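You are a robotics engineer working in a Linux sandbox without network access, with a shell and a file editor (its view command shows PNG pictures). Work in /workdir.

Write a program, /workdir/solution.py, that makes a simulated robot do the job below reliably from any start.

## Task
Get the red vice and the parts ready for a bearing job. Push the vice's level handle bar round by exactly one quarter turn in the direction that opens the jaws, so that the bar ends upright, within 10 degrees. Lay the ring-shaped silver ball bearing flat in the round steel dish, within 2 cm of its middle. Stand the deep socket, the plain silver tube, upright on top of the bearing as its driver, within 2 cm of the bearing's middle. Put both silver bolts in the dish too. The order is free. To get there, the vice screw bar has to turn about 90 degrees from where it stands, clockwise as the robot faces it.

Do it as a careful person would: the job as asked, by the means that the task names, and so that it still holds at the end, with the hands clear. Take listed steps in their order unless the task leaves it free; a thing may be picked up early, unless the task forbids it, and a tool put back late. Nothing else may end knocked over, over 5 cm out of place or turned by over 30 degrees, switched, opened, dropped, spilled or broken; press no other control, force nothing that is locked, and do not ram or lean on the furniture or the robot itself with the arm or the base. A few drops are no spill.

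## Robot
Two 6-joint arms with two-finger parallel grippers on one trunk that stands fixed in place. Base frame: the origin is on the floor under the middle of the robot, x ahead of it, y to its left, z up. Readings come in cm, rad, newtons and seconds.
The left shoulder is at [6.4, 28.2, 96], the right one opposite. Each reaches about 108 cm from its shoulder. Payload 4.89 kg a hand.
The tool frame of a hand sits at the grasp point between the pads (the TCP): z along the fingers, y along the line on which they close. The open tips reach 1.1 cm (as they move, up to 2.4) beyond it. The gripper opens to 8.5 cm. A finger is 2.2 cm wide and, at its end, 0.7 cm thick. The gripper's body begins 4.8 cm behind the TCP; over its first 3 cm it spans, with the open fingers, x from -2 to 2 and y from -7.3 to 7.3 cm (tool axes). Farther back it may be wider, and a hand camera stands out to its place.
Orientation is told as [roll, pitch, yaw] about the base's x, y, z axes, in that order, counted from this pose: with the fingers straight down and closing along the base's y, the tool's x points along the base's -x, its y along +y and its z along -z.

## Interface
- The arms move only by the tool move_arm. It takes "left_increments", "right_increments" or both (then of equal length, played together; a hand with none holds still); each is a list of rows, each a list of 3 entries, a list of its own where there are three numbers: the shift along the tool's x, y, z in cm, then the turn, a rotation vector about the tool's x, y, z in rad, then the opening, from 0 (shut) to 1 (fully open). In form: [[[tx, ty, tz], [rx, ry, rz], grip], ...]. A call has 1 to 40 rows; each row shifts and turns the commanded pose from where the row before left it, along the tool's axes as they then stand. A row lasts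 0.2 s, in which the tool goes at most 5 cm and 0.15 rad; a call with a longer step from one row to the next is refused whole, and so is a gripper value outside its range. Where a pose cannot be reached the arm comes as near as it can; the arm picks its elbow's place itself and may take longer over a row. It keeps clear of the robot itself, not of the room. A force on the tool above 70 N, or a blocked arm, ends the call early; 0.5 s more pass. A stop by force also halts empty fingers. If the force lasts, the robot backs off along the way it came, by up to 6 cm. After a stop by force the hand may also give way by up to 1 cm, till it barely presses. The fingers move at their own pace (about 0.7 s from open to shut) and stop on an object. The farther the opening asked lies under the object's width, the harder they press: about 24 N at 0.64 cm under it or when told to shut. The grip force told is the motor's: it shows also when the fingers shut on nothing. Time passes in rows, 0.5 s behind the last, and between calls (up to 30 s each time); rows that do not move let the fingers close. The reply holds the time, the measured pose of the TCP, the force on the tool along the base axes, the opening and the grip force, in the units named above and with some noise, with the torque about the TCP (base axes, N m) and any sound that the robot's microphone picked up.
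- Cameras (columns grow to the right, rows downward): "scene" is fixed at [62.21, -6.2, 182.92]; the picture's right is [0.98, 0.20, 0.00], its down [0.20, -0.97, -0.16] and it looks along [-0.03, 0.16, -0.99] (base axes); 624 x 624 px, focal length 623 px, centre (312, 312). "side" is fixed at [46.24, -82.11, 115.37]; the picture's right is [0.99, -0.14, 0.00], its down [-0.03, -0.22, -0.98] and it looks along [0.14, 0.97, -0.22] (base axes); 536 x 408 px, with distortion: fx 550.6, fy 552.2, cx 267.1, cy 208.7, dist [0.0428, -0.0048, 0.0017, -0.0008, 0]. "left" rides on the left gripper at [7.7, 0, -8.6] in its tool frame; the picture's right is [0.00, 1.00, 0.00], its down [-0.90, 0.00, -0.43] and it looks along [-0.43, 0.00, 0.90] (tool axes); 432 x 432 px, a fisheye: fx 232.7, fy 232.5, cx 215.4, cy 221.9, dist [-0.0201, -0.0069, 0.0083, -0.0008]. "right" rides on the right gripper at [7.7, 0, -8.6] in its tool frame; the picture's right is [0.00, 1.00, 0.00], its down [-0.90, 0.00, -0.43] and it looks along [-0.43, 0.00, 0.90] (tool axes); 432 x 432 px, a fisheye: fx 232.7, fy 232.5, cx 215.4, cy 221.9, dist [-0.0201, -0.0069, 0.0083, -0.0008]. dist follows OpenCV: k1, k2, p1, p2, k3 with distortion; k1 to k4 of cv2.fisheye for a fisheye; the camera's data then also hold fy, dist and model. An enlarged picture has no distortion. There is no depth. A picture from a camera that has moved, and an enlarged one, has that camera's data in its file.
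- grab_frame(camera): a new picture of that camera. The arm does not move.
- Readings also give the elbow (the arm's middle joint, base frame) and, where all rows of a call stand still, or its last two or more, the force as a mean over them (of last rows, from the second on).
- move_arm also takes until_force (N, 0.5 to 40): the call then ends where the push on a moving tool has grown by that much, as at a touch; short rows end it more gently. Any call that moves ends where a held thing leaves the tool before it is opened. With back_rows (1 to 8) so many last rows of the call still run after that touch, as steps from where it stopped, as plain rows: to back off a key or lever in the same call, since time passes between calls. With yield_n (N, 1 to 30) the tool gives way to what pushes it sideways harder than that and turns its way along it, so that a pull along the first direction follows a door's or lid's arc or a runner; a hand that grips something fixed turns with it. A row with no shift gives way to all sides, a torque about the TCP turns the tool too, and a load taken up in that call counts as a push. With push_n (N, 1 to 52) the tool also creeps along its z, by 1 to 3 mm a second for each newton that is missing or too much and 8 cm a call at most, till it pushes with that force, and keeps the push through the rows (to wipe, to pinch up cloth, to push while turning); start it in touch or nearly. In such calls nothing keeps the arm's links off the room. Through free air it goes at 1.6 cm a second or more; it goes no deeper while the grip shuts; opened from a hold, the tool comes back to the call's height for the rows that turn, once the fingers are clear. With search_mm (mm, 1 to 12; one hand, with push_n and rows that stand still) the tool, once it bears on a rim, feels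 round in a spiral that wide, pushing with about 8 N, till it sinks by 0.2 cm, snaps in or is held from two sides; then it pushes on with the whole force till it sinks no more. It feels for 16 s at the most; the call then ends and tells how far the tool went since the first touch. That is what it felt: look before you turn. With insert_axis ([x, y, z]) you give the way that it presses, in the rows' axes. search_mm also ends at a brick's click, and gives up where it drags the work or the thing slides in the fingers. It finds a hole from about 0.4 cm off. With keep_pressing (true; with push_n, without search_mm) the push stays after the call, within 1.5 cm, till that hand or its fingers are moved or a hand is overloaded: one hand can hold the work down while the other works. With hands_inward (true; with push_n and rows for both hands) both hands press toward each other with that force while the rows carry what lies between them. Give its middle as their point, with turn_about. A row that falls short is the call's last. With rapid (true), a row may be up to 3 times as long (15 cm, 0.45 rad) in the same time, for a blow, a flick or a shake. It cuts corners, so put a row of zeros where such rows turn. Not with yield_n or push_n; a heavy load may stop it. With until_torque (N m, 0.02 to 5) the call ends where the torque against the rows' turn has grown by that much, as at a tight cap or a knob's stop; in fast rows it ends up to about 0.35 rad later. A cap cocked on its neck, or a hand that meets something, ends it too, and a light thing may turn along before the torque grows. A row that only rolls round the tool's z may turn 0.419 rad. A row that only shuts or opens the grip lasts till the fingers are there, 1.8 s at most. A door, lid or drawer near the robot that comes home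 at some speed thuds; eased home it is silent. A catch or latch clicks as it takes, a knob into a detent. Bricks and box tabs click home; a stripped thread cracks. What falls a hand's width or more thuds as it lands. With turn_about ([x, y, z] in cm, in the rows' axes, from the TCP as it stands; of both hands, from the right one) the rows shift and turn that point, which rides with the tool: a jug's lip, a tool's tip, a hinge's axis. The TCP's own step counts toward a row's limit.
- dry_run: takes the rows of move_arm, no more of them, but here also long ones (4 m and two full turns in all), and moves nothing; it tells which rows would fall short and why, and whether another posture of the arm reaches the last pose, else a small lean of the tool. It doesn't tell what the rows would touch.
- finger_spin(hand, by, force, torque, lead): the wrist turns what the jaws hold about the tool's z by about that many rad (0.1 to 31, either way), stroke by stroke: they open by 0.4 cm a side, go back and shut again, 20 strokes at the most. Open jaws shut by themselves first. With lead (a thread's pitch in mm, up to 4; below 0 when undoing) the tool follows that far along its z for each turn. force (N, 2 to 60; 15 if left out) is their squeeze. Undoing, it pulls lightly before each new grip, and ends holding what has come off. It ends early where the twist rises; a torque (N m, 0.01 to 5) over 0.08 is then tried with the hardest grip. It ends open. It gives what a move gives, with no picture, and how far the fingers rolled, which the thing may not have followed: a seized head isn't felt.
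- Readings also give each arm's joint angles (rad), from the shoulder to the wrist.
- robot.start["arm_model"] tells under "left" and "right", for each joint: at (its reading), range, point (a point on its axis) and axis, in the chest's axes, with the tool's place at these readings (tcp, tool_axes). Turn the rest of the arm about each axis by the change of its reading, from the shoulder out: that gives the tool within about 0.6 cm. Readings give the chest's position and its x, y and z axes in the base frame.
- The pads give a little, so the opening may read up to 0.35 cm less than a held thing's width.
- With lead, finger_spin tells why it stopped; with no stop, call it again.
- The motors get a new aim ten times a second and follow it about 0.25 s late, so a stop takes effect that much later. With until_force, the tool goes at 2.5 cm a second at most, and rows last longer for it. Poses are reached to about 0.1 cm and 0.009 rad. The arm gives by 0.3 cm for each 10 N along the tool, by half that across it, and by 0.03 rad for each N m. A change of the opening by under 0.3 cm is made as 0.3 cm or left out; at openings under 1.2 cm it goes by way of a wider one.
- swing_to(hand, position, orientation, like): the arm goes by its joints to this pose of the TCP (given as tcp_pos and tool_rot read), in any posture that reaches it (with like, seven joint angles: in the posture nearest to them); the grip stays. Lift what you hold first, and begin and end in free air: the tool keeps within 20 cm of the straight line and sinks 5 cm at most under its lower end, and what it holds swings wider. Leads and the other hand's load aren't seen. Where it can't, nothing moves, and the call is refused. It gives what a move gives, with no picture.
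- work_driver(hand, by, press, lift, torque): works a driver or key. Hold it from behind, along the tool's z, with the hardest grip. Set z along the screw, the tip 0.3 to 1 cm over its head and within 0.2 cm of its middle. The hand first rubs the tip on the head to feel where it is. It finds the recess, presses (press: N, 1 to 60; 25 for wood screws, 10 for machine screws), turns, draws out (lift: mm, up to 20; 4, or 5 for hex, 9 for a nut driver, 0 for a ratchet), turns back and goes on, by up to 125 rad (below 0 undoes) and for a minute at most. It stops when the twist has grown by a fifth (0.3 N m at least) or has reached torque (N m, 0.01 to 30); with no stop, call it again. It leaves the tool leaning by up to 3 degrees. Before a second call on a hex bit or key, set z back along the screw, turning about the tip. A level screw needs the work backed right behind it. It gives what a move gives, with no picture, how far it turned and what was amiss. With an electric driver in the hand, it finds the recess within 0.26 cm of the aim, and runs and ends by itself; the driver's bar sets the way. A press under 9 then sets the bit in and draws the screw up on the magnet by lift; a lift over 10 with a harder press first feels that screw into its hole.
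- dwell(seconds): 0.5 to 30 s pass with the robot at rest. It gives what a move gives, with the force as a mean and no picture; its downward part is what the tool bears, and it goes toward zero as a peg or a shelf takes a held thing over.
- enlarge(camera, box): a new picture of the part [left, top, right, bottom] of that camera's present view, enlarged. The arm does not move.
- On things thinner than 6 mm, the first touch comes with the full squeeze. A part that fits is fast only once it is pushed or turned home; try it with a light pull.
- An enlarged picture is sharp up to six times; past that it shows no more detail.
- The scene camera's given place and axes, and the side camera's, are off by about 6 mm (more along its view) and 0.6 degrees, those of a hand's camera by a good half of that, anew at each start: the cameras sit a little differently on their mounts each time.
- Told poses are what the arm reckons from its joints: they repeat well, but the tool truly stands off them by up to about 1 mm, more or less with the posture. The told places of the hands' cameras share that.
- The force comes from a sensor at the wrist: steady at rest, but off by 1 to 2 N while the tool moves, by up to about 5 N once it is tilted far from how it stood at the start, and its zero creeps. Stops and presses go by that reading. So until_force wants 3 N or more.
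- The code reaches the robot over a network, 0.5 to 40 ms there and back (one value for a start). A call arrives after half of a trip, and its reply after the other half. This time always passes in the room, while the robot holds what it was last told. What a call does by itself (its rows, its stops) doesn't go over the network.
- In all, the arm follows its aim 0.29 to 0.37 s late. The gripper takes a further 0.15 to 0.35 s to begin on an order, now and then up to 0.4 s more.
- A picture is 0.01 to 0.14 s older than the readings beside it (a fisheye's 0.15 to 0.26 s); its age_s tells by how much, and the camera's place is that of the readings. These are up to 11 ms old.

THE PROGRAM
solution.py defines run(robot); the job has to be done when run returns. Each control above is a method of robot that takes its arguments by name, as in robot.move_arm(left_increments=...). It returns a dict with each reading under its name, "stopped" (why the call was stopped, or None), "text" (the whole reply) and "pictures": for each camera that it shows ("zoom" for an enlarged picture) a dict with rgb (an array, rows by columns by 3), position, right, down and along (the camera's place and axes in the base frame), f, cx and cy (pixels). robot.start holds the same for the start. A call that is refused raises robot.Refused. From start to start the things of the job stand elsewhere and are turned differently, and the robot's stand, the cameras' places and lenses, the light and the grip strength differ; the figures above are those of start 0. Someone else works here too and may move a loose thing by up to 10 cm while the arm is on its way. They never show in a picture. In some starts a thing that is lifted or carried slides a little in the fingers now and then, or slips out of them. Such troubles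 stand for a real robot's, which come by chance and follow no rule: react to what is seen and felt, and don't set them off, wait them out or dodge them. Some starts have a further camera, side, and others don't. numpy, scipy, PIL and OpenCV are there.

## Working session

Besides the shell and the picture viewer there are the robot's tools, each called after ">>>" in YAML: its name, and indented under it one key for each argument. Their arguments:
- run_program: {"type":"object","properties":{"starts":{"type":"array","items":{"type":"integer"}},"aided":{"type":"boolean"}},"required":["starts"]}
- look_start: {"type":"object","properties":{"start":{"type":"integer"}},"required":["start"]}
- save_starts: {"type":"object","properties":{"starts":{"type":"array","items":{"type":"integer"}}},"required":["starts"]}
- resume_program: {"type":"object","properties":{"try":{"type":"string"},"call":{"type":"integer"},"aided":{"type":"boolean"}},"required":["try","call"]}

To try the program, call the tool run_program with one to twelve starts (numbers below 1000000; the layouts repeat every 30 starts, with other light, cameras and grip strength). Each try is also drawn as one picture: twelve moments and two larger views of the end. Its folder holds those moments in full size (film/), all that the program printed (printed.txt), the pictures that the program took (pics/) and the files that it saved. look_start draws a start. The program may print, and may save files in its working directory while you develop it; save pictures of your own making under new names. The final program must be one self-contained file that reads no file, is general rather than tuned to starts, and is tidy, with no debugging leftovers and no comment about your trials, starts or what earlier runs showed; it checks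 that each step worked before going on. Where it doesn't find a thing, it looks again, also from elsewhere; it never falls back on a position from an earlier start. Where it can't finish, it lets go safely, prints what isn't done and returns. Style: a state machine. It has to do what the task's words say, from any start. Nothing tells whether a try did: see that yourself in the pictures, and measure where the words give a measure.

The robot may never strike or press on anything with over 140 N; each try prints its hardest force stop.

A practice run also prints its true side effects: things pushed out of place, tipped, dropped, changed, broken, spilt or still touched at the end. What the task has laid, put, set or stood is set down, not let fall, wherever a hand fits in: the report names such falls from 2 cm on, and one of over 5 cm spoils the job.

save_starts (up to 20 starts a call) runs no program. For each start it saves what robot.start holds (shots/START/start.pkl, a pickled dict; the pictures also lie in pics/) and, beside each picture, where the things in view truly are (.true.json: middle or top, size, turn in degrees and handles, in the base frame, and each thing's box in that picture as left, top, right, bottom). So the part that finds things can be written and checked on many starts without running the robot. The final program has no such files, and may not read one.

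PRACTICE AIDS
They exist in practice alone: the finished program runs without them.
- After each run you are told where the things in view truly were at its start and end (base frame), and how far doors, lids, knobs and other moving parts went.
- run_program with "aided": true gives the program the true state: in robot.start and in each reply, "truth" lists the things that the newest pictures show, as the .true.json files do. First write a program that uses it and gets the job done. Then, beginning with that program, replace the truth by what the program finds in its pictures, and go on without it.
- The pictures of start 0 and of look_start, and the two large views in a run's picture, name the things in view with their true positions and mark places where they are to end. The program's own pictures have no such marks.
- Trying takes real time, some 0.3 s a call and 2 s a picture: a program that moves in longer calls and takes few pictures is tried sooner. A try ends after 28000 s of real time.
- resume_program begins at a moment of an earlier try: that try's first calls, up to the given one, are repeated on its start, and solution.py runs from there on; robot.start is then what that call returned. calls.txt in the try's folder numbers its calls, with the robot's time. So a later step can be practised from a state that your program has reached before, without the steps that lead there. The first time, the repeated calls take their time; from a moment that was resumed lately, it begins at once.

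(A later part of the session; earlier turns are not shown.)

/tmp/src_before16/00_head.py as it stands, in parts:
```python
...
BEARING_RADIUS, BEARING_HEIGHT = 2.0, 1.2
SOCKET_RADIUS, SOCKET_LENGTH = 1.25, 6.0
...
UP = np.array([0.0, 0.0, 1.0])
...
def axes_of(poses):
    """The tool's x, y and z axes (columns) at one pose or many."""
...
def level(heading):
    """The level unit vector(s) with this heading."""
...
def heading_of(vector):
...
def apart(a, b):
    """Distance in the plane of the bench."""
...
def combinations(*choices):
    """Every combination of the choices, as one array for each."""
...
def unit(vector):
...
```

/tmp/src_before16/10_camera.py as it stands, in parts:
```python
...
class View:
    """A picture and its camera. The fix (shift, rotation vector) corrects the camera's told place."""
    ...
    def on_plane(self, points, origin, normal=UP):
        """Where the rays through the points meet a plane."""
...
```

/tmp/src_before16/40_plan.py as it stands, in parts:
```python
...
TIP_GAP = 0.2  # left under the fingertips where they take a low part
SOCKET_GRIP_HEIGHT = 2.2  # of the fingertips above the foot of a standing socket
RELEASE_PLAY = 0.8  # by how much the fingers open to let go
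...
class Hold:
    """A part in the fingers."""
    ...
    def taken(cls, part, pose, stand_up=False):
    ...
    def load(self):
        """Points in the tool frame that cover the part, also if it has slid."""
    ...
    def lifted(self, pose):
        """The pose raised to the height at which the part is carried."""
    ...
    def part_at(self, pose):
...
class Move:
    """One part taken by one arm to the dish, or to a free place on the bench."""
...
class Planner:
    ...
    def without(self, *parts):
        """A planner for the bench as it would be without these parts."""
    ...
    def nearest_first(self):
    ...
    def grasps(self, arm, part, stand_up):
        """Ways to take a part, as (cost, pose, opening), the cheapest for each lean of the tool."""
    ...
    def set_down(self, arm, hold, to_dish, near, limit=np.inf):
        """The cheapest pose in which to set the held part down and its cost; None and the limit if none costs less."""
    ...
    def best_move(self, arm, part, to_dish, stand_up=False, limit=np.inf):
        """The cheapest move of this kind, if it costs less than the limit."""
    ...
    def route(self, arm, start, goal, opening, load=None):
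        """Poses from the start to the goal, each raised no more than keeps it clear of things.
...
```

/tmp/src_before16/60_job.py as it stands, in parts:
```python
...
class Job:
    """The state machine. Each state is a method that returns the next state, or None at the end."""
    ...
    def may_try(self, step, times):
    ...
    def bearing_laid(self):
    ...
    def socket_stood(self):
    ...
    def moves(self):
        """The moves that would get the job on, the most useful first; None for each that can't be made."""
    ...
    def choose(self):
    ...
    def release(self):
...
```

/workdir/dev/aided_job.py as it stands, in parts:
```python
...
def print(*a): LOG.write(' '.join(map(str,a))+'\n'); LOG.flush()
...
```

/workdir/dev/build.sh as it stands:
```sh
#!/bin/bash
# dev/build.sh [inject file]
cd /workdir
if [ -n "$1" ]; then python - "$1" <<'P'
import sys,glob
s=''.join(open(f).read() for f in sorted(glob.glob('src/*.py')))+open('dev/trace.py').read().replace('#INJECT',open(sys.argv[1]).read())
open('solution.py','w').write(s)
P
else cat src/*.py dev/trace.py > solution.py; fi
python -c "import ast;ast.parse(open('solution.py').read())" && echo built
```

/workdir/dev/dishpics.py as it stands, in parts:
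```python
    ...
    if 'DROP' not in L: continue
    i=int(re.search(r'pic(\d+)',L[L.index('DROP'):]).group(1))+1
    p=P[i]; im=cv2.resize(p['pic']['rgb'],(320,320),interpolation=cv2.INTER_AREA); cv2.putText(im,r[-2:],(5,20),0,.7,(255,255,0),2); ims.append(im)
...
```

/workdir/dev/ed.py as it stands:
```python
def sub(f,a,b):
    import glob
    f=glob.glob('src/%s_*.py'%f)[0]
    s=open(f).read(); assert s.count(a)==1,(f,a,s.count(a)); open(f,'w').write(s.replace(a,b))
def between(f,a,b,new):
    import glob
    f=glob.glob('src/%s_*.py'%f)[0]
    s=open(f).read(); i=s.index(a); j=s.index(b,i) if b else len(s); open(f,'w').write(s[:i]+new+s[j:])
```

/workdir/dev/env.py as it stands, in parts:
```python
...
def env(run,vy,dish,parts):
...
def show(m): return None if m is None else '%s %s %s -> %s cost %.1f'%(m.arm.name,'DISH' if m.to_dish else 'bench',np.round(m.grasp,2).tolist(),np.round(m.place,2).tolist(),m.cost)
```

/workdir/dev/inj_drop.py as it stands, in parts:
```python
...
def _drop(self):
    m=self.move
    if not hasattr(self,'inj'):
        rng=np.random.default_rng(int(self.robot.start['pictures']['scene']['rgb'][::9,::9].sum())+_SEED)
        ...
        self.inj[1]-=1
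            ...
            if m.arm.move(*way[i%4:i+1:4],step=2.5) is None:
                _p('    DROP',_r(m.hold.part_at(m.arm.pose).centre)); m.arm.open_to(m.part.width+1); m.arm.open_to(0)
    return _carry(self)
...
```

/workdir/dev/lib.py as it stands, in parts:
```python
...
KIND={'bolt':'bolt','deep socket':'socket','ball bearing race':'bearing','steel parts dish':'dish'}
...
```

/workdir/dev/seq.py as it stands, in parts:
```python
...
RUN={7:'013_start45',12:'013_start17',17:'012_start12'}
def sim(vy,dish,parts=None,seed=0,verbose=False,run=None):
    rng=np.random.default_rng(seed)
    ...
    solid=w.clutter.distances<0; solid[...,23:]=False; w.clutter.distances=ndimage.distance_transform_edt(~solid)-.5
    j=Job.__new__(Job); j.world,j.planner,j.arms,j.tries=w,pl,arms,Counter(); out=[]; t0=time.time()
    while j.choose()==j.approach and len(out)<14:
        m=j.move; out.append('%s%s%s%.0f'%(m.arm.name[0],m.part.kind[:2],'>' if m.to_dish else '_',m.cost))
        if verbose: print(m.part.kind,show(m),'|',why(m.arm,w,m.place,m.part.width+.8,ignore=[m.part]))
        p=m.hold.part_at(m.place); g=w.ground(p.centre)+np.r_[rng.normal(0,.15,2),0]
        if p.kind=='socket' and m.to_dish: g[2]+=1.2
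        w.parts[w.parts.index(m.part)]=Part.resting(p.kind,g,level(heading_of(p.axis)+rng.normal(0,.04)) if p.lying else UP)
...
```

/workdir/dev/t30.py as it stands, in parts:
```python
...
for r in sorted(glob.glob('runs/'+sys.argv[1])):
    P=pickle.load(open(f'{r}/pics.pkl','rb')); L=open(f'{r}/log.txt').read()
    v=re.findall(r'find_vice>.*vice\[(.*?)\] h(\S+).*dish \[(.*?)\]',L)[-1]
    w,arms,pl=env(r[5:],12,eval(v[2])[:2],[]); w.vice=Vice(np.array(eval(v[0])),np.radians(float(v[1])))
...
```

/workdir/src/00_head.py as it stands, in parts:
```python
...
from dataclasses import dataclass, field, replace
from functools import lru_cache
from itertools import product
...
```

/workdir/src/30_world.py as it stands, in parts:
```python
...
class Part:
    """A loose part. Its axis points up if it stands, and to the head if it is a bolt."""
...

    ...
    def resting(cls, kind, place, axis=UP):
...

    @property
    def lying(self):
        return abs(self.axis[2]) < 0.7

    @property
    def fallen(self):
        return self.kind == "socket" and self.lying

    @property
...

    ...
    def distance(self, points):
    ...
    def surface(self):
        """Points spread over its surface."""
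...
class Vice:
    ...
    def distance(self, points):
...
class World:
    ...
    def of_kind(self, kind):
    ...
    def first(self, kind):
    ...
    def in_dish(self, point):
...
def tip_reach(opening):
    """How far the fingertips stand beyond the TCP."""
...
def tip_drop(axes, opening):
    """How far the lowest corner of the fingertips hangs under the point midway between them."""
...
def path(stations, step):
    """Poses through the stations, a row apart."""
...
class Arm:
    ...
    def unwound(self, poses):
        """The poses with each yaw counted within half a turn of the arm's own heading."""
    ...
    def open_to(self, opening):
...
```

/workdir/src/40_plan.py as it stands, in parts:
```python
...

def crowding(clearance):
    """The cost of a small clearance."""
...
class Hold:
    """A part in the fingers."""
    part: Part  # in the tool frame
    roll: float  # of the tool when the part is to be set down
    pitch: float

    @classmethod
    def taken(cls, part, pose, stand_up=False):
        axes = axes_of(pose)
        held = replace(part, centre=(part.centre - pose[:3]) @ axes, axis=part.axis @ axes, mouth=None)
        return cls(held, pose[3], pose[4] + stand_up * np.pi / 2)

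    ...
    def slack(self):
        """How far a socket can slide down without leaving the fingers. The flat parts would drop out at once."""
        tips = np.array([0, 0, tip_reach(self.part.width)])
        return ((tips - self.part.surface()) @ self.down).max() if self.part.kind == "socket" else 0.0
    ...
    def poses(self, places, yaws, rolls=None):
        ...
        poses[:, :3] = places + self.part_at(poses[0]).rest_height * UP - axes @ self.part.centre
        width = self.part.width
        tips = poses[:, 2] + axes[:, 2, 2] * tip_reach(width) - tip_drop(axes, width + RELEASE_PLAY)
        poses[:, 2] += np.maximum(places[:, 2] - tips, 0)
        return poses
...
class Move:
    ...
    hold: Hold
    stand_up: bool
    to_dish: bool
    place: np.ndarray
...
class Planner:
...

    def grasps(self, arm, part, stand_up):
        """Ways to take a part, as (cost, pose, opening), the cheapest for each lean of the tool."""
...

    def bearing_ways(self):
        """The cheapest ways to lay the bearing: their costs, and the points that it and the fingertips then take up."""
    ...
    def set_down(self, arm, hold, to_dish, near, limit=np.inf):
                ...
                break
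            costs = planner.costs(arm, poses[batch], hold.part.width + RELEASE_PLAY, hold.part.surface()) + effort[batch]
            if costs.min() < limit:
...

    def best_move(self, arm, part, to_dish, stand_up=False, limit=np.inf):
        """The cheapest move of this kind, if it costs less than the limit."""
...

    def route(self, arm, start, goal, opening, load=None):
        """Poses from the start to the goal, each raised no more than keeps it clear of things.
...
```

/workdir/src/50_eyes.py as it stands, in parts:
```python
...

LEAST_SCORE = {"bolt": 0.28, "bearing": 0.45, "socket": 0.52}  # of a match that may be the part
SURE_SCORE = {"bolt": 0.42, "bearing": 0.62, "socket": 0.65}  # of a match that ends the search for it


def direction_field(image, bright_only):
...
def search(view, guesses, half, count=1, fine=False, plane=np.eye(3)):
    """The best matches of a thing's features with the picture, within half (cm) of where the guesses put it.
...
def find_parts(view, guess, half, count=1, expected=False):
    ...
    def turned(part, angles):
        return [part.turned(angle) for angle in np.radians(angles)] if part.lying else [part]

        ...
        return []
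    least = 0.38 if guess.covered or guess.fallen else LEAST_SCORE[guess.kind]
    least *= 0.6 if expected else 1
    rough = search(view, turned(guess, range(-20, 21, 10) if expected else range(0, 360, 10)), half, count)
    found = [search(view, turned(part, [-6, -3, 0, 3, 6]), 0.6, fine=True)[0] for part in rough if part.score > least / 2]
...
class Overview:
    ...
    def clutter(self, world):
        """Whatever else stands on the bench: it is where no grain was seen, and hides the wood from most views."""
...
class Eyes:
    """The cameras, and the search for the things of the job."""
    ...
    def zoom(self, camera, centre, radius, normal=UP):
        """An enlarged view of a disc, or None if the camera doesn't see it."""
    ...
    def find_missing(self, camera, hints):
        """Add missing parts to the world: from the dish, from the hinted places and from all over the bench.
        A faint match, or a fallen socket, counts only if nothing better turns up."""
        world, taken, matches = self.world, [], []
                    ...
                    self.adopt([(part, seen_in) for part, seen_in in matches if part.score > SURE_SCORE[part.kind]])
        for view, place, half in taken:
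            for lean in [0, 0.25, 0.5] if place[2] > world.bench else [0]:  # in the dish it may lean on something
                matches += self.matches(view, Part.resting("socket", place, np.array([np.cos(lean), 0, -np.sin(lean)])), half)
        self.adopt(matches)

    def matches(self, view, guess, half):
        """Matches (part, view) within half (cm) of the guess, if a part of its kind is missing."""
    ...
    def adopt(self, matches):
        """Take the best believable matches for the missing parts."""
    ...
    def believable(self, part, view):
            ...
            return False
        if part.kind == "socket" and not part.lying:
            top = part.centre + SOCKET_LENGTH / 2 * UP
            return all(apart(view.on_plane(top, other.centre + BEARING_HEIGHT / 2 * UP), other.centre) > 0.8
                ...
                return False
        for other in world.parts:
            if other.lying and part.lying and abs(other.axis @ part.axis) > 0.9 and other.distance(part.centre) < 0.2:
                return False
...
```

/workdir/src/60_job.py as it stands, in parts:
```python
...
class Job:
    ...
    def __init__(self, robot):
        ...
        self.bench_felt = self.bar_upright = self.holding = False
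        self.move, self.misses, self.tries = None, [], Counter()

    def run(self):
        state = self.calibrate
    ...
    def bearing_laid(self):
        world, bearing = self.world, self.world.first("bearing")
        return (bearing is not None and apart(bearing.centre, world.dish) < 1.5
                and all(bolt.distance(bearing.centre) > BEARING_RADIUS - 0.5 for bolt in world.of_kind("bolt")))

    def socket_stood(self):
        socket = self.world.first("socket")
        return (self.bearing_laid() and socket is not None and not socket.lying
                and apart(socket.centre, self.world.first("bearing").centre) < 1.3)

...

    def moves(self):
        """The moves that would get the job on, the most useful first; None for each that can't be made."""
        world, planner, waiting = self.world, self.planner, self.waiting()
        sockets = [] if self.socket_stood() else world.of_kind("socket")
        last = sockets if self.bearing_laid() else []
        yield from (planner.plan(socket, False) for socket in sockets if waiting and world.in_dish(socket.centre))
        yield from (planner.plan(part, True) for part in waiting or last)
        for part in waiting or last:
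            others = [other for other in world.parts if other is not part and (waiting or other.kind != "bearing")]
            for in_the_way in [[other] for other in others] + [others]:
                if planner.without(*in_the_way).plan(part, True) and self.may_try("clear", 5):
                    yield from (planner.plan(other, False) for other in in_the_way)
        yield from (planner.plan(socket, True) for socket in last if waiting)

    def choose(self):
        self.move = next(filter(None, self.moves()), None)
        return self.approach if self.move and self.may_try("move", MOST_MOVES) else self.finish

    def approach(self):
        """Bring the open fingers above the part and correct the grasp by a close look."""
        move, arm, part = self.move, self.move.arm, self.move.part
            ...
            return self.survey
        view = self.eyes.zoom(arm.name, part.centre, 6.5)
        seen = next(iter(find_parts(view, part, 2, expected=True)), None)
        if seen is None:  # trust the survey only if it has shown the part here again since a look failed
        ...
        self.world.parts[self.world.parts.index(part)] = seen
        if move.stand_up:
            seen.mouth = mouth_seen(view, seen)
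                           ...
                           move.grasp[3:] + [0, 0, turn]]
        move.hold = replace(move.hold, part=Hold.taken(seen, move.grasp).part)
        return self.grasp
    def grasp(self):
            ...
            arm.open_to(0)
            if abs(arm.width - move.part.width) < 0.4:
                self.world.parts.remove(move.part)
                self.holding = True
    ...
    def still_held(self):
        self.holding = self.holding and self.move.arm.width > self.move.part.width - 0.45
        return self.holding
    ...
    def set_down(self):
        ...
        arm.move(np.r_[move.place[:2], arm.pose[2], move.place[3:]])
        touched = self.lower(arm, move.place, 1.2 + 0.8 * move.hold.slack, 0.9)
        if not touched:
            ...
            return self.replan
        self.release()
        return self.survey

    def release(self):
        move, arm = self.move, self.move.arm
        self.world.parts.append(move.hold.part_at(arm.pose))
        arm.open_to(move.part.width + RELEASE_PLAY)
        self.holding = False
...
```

```bash
cd /workdir; python - <<'E'
import sys; sys.path.insert(0,'dev')
from ed import *
sub('50','''SURE_SCORE = {"bolt": 0.42, "bearing": 0.62, "socket": 0.65}''','''SURE_SCORE = {"bolt": 0.42, "bearing": 0.45, "socket": 0.62}''')
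between('50','''        if part.kind == "socket" and not part.lying:
            top''','''        for other in world.parts:
            if other.lying and part''','''        if part.score < SURE_SCORE[part.kind]:
            sight = part.centre + np.outer(np.arange(25), unit(view.position - part.centre))
            if world.vice.distance(sight).min() < 0.5 or world.clutter.distance(sight).min() < 2:
                return False
        if part.kind == "socket" and not part.lying:  # the bearing's inner ring looks like its top
            top = part.centre + SOCKET_LENGTH / 2 * UP
            return all(apart(view.on_plane(top, other.centre + BEARING_HEIGHT / 2 * UP), other.centre) > 0.8
                       for other in world.of_kind("bearing"))
''')
# ---- planner
sub('40','''    @property
    def down(self):''','''    @property
    def width(self):
        """How far the part keeps the fingers apart."""
        return SOCKET_LENGTH if abs(self.part.axis[1]) > 0.7 else self.part.width

    @property
    def down(self):''')
sub('40','tips = np.array([0, 0, tip_reach(self.part.width)])','tips = np.array([0, 0, tip_reach(self.width)])')
sub('40','''        width = self.part.width
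        tips = poses[:, 2] + axes[:, 2, 2] * tip_reach(width) - tip_drop(axes, width + RELEASE_PLAY)
''','''        tips = poses[:, 2] + axes[:, 2, 2] * tip_reach(self.width) - tip_drop(axes, self.width + RELEASE_PLAY)
''')
sub('40','''    stand_up: bool
''','''    style: Style
''')
sub('40','''def crowding(''','''class Style(Enum):
    """How a part is taken."""
    ACROSS = auto()  # by its sides, to be set down as it stood
    STAND_UP = auto()  # a fallen socket by its sides, to be turned upright
    ENDWISE = auto()  # a fallen socket by its ends, where there is no room beside it


def crowding(''')
sub('00','from functools','from enum import Enum, auto\nfrom functools')
sub('40','''    def taken(cls, part, pose, stand_up=False):''','''    def taken(cls, part, pose, style):''')
sub('40','''pose[4] + stand_up * np.pi / 2)''','''pose[4] + (style is Style.STAND_UP) * np.pi / 2)''')
between('40','    def grasps(','    def bearing_ways','''    def grasps(self, arm, part, style):
        """Ways to take a part, as (cost, pose, opening), the cheapest for each lean of the tool."""
        pitches, ends = np.radians(np.arange(-35, 31, 5)), heading_of(np.array([part.axis, -part.axis]))
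        width, lowest = part.width, part.centre[2] - part.rest_height + TIP_GAP  # lowest: of the fingertips
        if style is Style.STAND_UP:  # from its open end, which then comes up
            yaws = ends if part.mouth is None else [heading_of(-part.mouth)]
            roll, pitch, yaw, along = combinations([0], np.radians([-45, -40, -35, -30]), yaws, [0])
        elif style is Style.ENDWISE:
            roll, pitch, yaw, along = combinations([0], pitches, ends + np.pi / 2, [0])
            width, lowest = SOCKET_LENGTH, part.centre[2]
        elif part.lying:
            roll, pitch, yaw, along = combinations(np.radians(np.arange(-12, 13, 4)), pitches, ends, [0, -0.7, -1.4])
            lowest = max(lowest, part.centre[2] - 0.7)
        else:
            roll, pitch, yaw, along = combinations([0], pitches, np.arange(24) * np.pi / 12, [0])
        effort = 8 * pitch ** 2 * (style is not Style.STAND_UP) + 60 * roll ** 2 + abs(along)
        poses = np.c_[np.zeros((len(yaw), 3)), roll, pitch, yaw]
        axes = axes_of(poses)
        tool = axes[:, :, 2]
        points = part.centre + np.outer(along, part.axis) - 0.9 * level(heading_of(tool)) * (style is Style.STAND_UP)
        best = {}
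        for play, risk in ((1.7, 0), (0.9, 1.5)):
            tips = lowest + tip_drop(axes, width + play)
            if part.kind == "socket" and not part.lying:
                tips = part.centre[2] - part.rest_height + SOCKET_GRIP_HEIGHT
                points[:, 2] = tips + 1.3
            poses[:, :3] = points + tool * ((tips - points[:, 2]) / tool[:, 2] - tip_reach(width))[:, None]
            poses = arm.unwound(poses)
            costs = self.costs(arm, poses, width + play) + effort + risk
            for cost, pose in zip(costs, poses.copy()):
                lean = (pose[3], pose[4], part.lying and level(pose[5]) @ part.axis > 0)
                if cost < best.get(lean, [np.inf])[0]:
                    best[lean] = (cost, pose, width + play)
        return sorted(best.values(), key=lambda grasp: grasp[0])

''')
sub('40','hold.part.width + RELEASE_PLAY, hold.part.surface())','hold.width + RELEASE_PLAY, hold.part.surface())')
between('40','    def best_move(','    def route','''    def best_move(self, arm, part, to_dish, style, limit):
        """The cheapest move of this kind, if it costs less than the limit."""
        best, others = None, self.without(part)
        for cost, grasp, opening in others.grasps(arm, part, style)[:30]:
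            if cost + 0.5 >= limit:
                break
            hold = Hold.taken(part, grasp, style)
            place, more = others.set_down(arm, hold, to_dish, grasp, limit - cost)
            if place is not None and others.route(arm, hold.lifted(grasp), hold.lifted(place), hold.width, hold.load()):
                limit = cost + more
                best = Move(arm, part, style, grasp, opening, hold, to_dish, place, limit)
        return best

    def cost_after(self, move):
        """The cost of going on from where a move leaves its part: into the dish, or upright if it has fallen."""
        part, least = move.hold.part_at(move.place), np.inf
        style = Style.STAND_UP if part.fallen else Style.ACROSS
        for arm in self.nearest_first():
            onward = self.without(move.part).best_move(arm, part, not part.fallen, style, least)
            least = onward.cost if onward else least
        return least

    def plan(self, part, to_dish):
        """The best next move for a part: onto the bench, or to the dish, be it by way of the bench."""
        if part.fallen:  # each way: straight into the dish or not, style, extra cost
            ways = [(False, Style.STAND_UP, 0)] * (not self.world.in_dish(part.centre))
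            ways += [(False, Style.ACROSS, 10)] + [(False, Style.ENDWISE, 13)] * (part.axis[2] == 0)
        else:
            ways = [(True, Style.ACROSS, 0)] * to_dish + [(False, Style.ACROSS, 3)]
        best, limit = None, np.inf
        for (direct, style, extra), arm in product(ways, self.nearest_first()):
            move = self.best_move(arm, part, direct, style, limit - extra)
            if move:
                cost = move.cost + extra + (self.cost_after(move) if to_dish and not direct else 0)
                best, limit = (move, cost) if cost < limit else (best, limit)
        return best

''')
sub('40','''    part: Part
    grasp: np.ndarray
    opening: float
    hold: Hold
    style: Style
''','''    part: Part
    style: Style
    grasp: np.ndarray
    opening: float
    hold: Hold
''')
sub('40','* (part.axis[2] == 0)','* (not part.leaning)')
sub('30','''    @property
    def width(self):
        return 2 * {''','''    @property
    def leaning(self):
        return self.lying and bool(abs(self.axis[2]) > 0.3)

    @property
    def width(self):
        return 2 * {''')
# ---- job
sub('60','''        self.move, self.misses, self.tries = None, [], Counter()
''','''        self.move, self.misses, self.tries = None, [], Counter()
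        self.placed = set()  # kinds of part that were set down in the dish: what fell into it may lean on something
''')
sub('60','''        return (bearing is not None and apart(bearing.centre, world.dish) < 1.5
''','''        return ("bearing" in self.placed and bearing is not None and apart(bearing.centre, world.dish) < 1.5
''')
sub('60','''        return (self.bearing_laid() and socket is not None and not socket.lying
''','''        return ("socket" in self.placed and self.bearing_laid() and socket is not None and not socket.lying
''')
between('60','    def moves(self):','    def choose','''    def moves(self):
        """The moves that would get the job on, the most useful first; None for each that can't be made."""
        world, planner, waiting = self.world, self.planner, self.waiting()
        sockets = [] if self.socket_stood() else world.of_kind("socket")
        strays = [socket for socket in sockets if world.in_dish(socket.centre) and (waiting or socket.fallen)]
        for parts, to_dish in ((strays, False), (waiting, True), (sockets * self.bearing_laid(), True)):
            yield from (planner.plan(part, to_dish) for part in parts)
            for part in parts:
                yield from self.clearing_moves(part, to_dish)

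    def clearing_moves(self, part, to_dish):
        """Moves onto the bench of the parts that are in this one's way."""
        needed = self.world.of_kind("bearing") if part.kind == "socket" and to_dish else []
        others = [other for other in self.world.parts if other not in [part, *needed]]
        others.sort(key=lambda other: apart(other.centre, part.centre))
        for in_the_way in [[other] for other in others] + [others]:
            if self.planner.without(*in_the_way).plan(part, to_dish) and self.may_try("clear", 8):
                yield from (self.planner.plan(other, False) for other in in_the_way)

''')
sub('60','''        view = self.eyes.zoom(arm.name, part.centre, 6.5)
''','''        if part.fallen and self.world.in_dish(part.centre):  # how high it lies isn't known, so a slanting look misleads
            return self.grasp
        view = self.eyes.zoom(arm.name, part.centre, 6.5)
''')
sub('60','if move.stand_up:','if move.style is Style.STAND_UP:')
sub('60','Hold.taken(seen, move.grasp).part','Hold.taken(seen, move.grasp, move.style).part')
sub('60','''            if abs(arm.width - move.part.width) < 0.4:
''','''            if abs(arm.width - move.hold.width) < 0.4:
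                self.placed.discard(move.part.kind)
''')
sub('60','self.move.arm.width > self.move.part.width - 0.45','self.move.arm.width > self.move.hold.width - 0.45')
sub('60','''1.2 + 0.8 * move.hold.slack, 0.9)''','''1.2 + 0.8 * move.hold.slack, 0.9 if move.to_dish else 2.0)''')
sub('60','''        self.release()
        return self.survey
''','''        self.release()
        if move.to_dish:
            self.placed.add(move.part.kind)
        return self.survey
''')
sub('60','arm.open_to(move.part.width + RELEASE_PLAY)','arm.open_to(move.hold.width + RELEASE_PLAY)')
E
grep -n "part.width\|stand_up" src/*.py
sed -i 's/j.world,j.planner,j.arms,j.tries=w,pl,arms,Counter()/j.world,j.planner,j.arms,j.tries,j.placed=w,pl,arms,Counter(),set(placed)/; s/verbose=False,run=None)/verbose=False,run=None,placed=())/' dev/seq.py
python - <<'E'
s=open('/workdir/dev/seq.py').read()
s=s.replace("        if p.kind=='socket' and m.to_dish","        j.placed.discard(p.kind)\n        if m.to_dish: j.placed.add(p.kind)\n        if p.kind=='socket' and m.to_dish")
s=s.replace("m.part.kind[:2],","m.part.kind[:2]+{'ACROSS':'','STAND_UP':'^','ENDWISE':'='}[m.style.name],")
open('/workdir/dev/seq.py','w').write(s)
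E
for s in 60 63 64 68 69 72; do echo $s; grep -A14 DROP runs/015_start$s/log.txt | grep -m1 "true"; grep "find_vice>" runs/015_start$s/log.txt | tail -1; done
```

```text
src/40_plan.py:41:        return SOCKET_LENGTH if abs(self.part.axis[1]) > 0.7 else self.part.width
src/40_plan.py:126:        width, lowest = part.width, part.centre[2] - part.rest_height + TIP_GAP  # lowest: of the fingertips
60
find_vice>turn_bar [88 cpu 19] vice[54.88, 11.89, 84.55] h0.0 a0.0 s0.63 dish [83.09, 12.61, 79.95]
63
find_vice>turn_bar [92 cpu 22] vice[54.88, 6.96, 84.59] h0.0 a0.0 s0.64 dish [89.48, 21.02, 79.99]
64
find_vice>turn_bar [96 cpu 26] vice[54.88, 6.88, 84.58] h0.0 a0.0 s0.63 dish [86.15, 5.03, 79.98]
68
find_vice>turn_bar [88 cpu 17] vice[54.84, 11.94, 84.58] h0.0 a0.0 s0.59 dish [86.15, 13.68, 79.98]
69
find_vice>turn_bar [86 cpu 20] vice[54.79, 6.88, 84.53] h-1.0 a0.0 s0.57 dish [84.61, 6.25, 79.93]
72
      true g race[87.7, 24.8, 82.6] y-104 t18 s dish[87.9, 26.2, 82.1] y113 t0 socket[71.7, -22.6, 83.0] y-142 t0 bolt[86.3, 23.1, 82.3] y149 t0 bolt[89.9, 29.4, 82.3] y149 t0
find_vice>turn_bar [82 cpu 16] vice[54.8, 16.92, 84.53] h0.0 a0.0 s0.54 dish [87.9, 26.23, 79.93]
```

```bash
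cd /workdir; cat > dev/t31.py <<'E'
import sys; sys.path.insert(0,'dev')
from env import *
import re
for r in sorted(glob.glob('runs/'+sys.argv[1])):
    P=pickle.load(open(f'{r}/pics.pkl','rb')); L=open(f'{r}/log.txt').read()
    if 'DROP' not in L: continue
    i=int(re.search(r'pic(\d+)',L[L.index('DROP'):]).group(1))+1
    v=re.findall(r'find_vice>.*vice\[(.*?)\] h(\S+).*dish \[(.*?)\]',L)[-1]
    w,arms,pl=env(r[5:],12,eval(v[2])[:2],[]); w.vice=Vice(np.array(eval(v[0])),np.radians(float(v[1])))
    p=P[i]; view=View(p['pic'],p['fix'])
    e=Eyes.__new__(Eyes); e.world=w; e.mistakes=[]; e.tiles=lambda:[]; e.faces=lambda *a:True; e.zoom=lambda *a:view
    t0=time.time(); e.find_missing('scene',[])
    print(r,'%.1fs'%(time.time()-t0))
    for q in w.parts: print('   ',q.kind,q.centre.round(1),'h%d z%.2f s%.2f'%(np.degrees(heading_of(q.axis)),q.axis[2],q.score))
    print('    true',[(t['name'][-6:],t['centre'],t['yaw'],t['tilt']) for t in p['truth'] or [] if t['name'] in KIND and KIND[t['name']]!='dish'])
    if len(sys.argv)>2:
        j=Job.__new__(Job); j.world,j.planner,j.arms,j.tries,j.placed=w,pl,arms,Counter(),{'bearing'} if w.first('socket') else set()
        t0=time.time(); j.choose(); print('    ->',j.move and (j.move.part.kind,j.move.style.name),show(j.move),'%.0fs'%(time.time()-t0))
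E
timeout 570 python dev/t31.py '015_*' p
```

```text
runs/015_start60 4.1s
    bearing [83.3 12.7 81.9] h0 z1.00 s0.75
    bolt [86.3 14.5 82.2] h-59 z0.00 s0.63
    bolt [78.7 10.4 82.2] h-62 z0.00 s0.63
    socket [79.7 13.3 82.6] h113 z0.00 s0.71
    true [('g race', [83.4, 12.8, 82.0], 87.0, 0), ('socket', [79.8, 13.3, 82.6], 24.0, 91), ('bolt', [86.5, 14.4, 82.0], 122.0, 119), ('bolt', [79.0, 10.4, 82.3], 116.0, 0)]
    -> ('socket', 'ENDWISE') left bench [80.63, 13.66, 84.78, 0.0, 0.44, 0.4] -> [81.13, 28.59, 83.38, 0.0, 0.44, -0.18] cost 9.9 0s
runs/015_start62 2.0s
    bolt [92.6 21.9 82.2] h53 z0.00 s0.49
    true [('g race', [83.1, 4.5, 80.6], 122.0, 0), ('socket', [63.1, -8.2, 83.0], -48.0, 0), ('bolt', [92.8, 21.8, 82.3], -127.0, 0), ('bolt', [91.4, -26.0, 80.9], 47.0, 0)]
    -> None None 0s
runs/015_start63 3.0s
    bearing [89.5 21.1 82. ] h0 z1.00 s0.73
    bolt [92.6 23.5 82.2] h-72 z0.00 s0.46
    bolt [86.1 19.4 82.2] h117 z0.00 s0.44
    socket [92.1 18.5 82.6] h-160 z0.00 s0.63
    true [('g race', [89.5, 21.0, 82.0], 54.0, 0), ('socket', [92.2, 18.4, 82.6], -72.0, 90), ('bolt', [86.2, 19.4, 82.3], -62.0, 0), ('bolt', [92.8, 23.3, 82.3], 104.0, 0)]
    -> ('socket', 'ENDWISE') left bench [91.78, 19.48, 84.83, 0.0, -0.44, -1.22] -> [69.54, -13.44, 83.43, 0.0, -0.44, -0.72] cost 8.4 0s
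runs/015_start64 2.4s
    bearing [86.2  4.9 82. ] h0 z1.00 s0.73
    bolt [87.2  1.6 82.2] h-163 z0.00 s0.47
    socket [85.2  9.4 83.3] h-74 z-0.25 s0.64
    true [('g race', [86.1, 5.0, 82.0], 56.0, 0), ('socket', [85.1, 9.2, 84.6], 62.0, 74), ('bolt', [85.0, 8.5, 82.3], 16.0, 0), ('bolt', [87.1, 1.5, 82.3], 15.0, 0)]
    -> ('socket', 'ACROSS') left bench [85.21, 9.04, 85.38, 0.07, 0.17, -1.29] -> [86.75, 22.52, 83.98, 0.07, 0.17, -1.8] cost 2.1 0s
runs/015_start67 1.0s
    bearing [83.8  4.8 82. ] h0 z1.00 s0.47
    socket [83.8  3.  85.6] h0 z1.00 s0.78
    bolt [81.   2.3 82.2] h133 z0.00 s0.62
    bolt [87.   6.7 82.2] h126 z0.00 s0.47
    true [('g race', [83.7, 4.9, 82.0], -6.0, 0), ('socket', [83.9, 3.3, 85.6], -63.0, 0), ('bolt', [87.0, 6.8, 82.3], 120.0, 0), ('bolt', [81.0, 2.5, 82.3], -45.0, 0)]
    -> ('socket', 'ACROSS') left DISH [83.79, 3.05, 87.19, 0.0, 0.0, -0.52] -> [83.79, 4.8, 87.19, 0.0, 0.0, -0.52] cost 0.0 0s
runs/015_start68 3.5s
    bearing [86.2 14.  82. ] h0 z1.00 s0.61
    bolt [89.2 15.4 82.2] h122 z0.00 s0.62
    socket [83.1 11.1 83.3] h-140 z-0.25 s0.42
    true [('g race', [86.2, 13.9, 82.0], -49.0, 0), ('socket', [82.9, 10.8, 84.2], -173.0, 65), ('bolt', [83.3, 11.0, 82.3], -45.0, 0), ('bolt', [89.3, 15.4, 82.3], -58.0, 0)]
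    -> ('socket', 'ACROSS') left bench [83.1, 11.13, 85.04, 0.0, 0.0, 0.7] -> [77.08, -6.07, 83.64, 0.0, 0.0, 0.98] cost 1.3 0s
runs/015_start69 2.8s
    bearing [84.5  6.4 81.9] h0 z1.00 s0.83
    bolt [85.6  2.8 82.2] h13 z0.00 s0.52
    bolt [83.7  9.9 82.2] h16 z0.00 s0.51
    socket [80.5  4.6 83.9] h-22 z-0.48 s0.58
    true [('g race', [84.6, 6.5, 82.0], 32.0, 0), ('socket', [80.5, 4.7, 84.0], -168.0, 61), ('bolt', [85.8, 3.0, 82.3], -166.0, 0), ('bolt', [83.8, 10.1, 82.3], -165.0, 0)]
    -> ('socket', 'ACROSS') left bench [81.05, 4.96, 86.24, -0.21, 0.17, -0.4] -> [79.76, 21.9, 84.84, -0.21, 0.17, -1.83] cost 4.5 0s
runs/015_start72 2.4s
    bolt [86.1 23.  82.2] h-30 z0.00 s0.53
    bolt [89.6 29.4 82.2] h-30 z0.00 s0.50
    true [('g race', [87.7, 24.8, 82.6], -104.0, 18), ('socket', [71.7, -22.6, 83.0], -142.0, 0), ('bolt', [86.3, 23.1, 82.3], 149.0, 0), ('bolt', [89.9, 29.4, 82.3], 149.0, 0)]
    -> None None 0s
```

```bash
cd /workdir; python - <<'E'
import sys; sys.path.insert(0,'dev')
from ed import *
sub('50','for angle in np.radians(angles)] if part.lying else [part]','for angle in np.radians(angles)] if part.axis[:2].any() else [part]')
between('50','''        for view, place, half in taken:
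            for lean''','''        self.adopt(matches)''','''        for view, place, half in taken:
            for kind, tilt in UPSET_IN_DISH if place[2] > world.bench else [("socket", np.pi / 2)]:
                matches += self.matches(view, Part.resting(kind, place, np.array([np.sin(tilt), 0, np.cos(tilt)])), half)
''')
sub('50','''ends the search for it
''','''ends the search for it
UPSET_IN_DISH = [("bearing", 0.3)] + [("socket", np.pi / 2 + lean) for lean in (0, 0.25, 0.5)]  # kind, tilt from upright
''')
sub('50','A faint match, or a fallen socket, counts only','A faint match, or an upset part, counts only')
E
timeout 570 python dev/t31.py '015_*72' p; dev/build.sh dev/inj_drop.py
```

```text
runs/015_start72 2.7s
    bolt [86.1 23.  82.2] h-30 z0.00 s0.53
    bolt [89.6 29.4 82.2] h-30 z0.00 s0.50
    bearing [87.6 24.8 82.5] h74 z0.96 s0.48
    true [('g race', [87.7, 24.8, 82.6], -104.0, 18), ('socket', [71.7, -22.6, 83.0], -142.0, 0), ('bolt', [86.3, 23.1, 82.3], 149.0, 0), ('bolt', [89.9, 29.4, 82.3], 149.0, 0)]
    -> ('bearing', 'ACROSS') left DISH [87.59, 24.72, 83.88, 0.0, -0.09, 1.05] -> [87.84, 26.12, 83.88, 0.0, -0.09, 1.05] cost 2.1 0s
built
```

```bash
cd /workdir; python - <<'E'
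import sys; sys.path.insert(0,'dev')
from ed import *
sub('50','''LEAST_SCORE = {"bolt": 0.28, "bearing": 0.45, "socket": 0.52}''','''LEAST_SCORE = {"bolt": 0.28, "bearing": 0.38, "socket": 0.57, "fallen": 0.38}''')
sub('50','''    least = 0.38 if guess.covered or guess.fallen else LEAST_SCORE[guess.kind]
    least *= 0.6 if expected else 1
''','''    least = LEAST_SCORE["fallen" if guess.fallen else guess.kind] * (0.6 if expected else 1)
''')
E
sed -i 's/m.arm.open_to(m.part.width+1)/m.arm.open_to(m.hold.width+1)/' dev/inj_drop.py; dev/build.sh dev/inj_drop.py
```

```text
built
```

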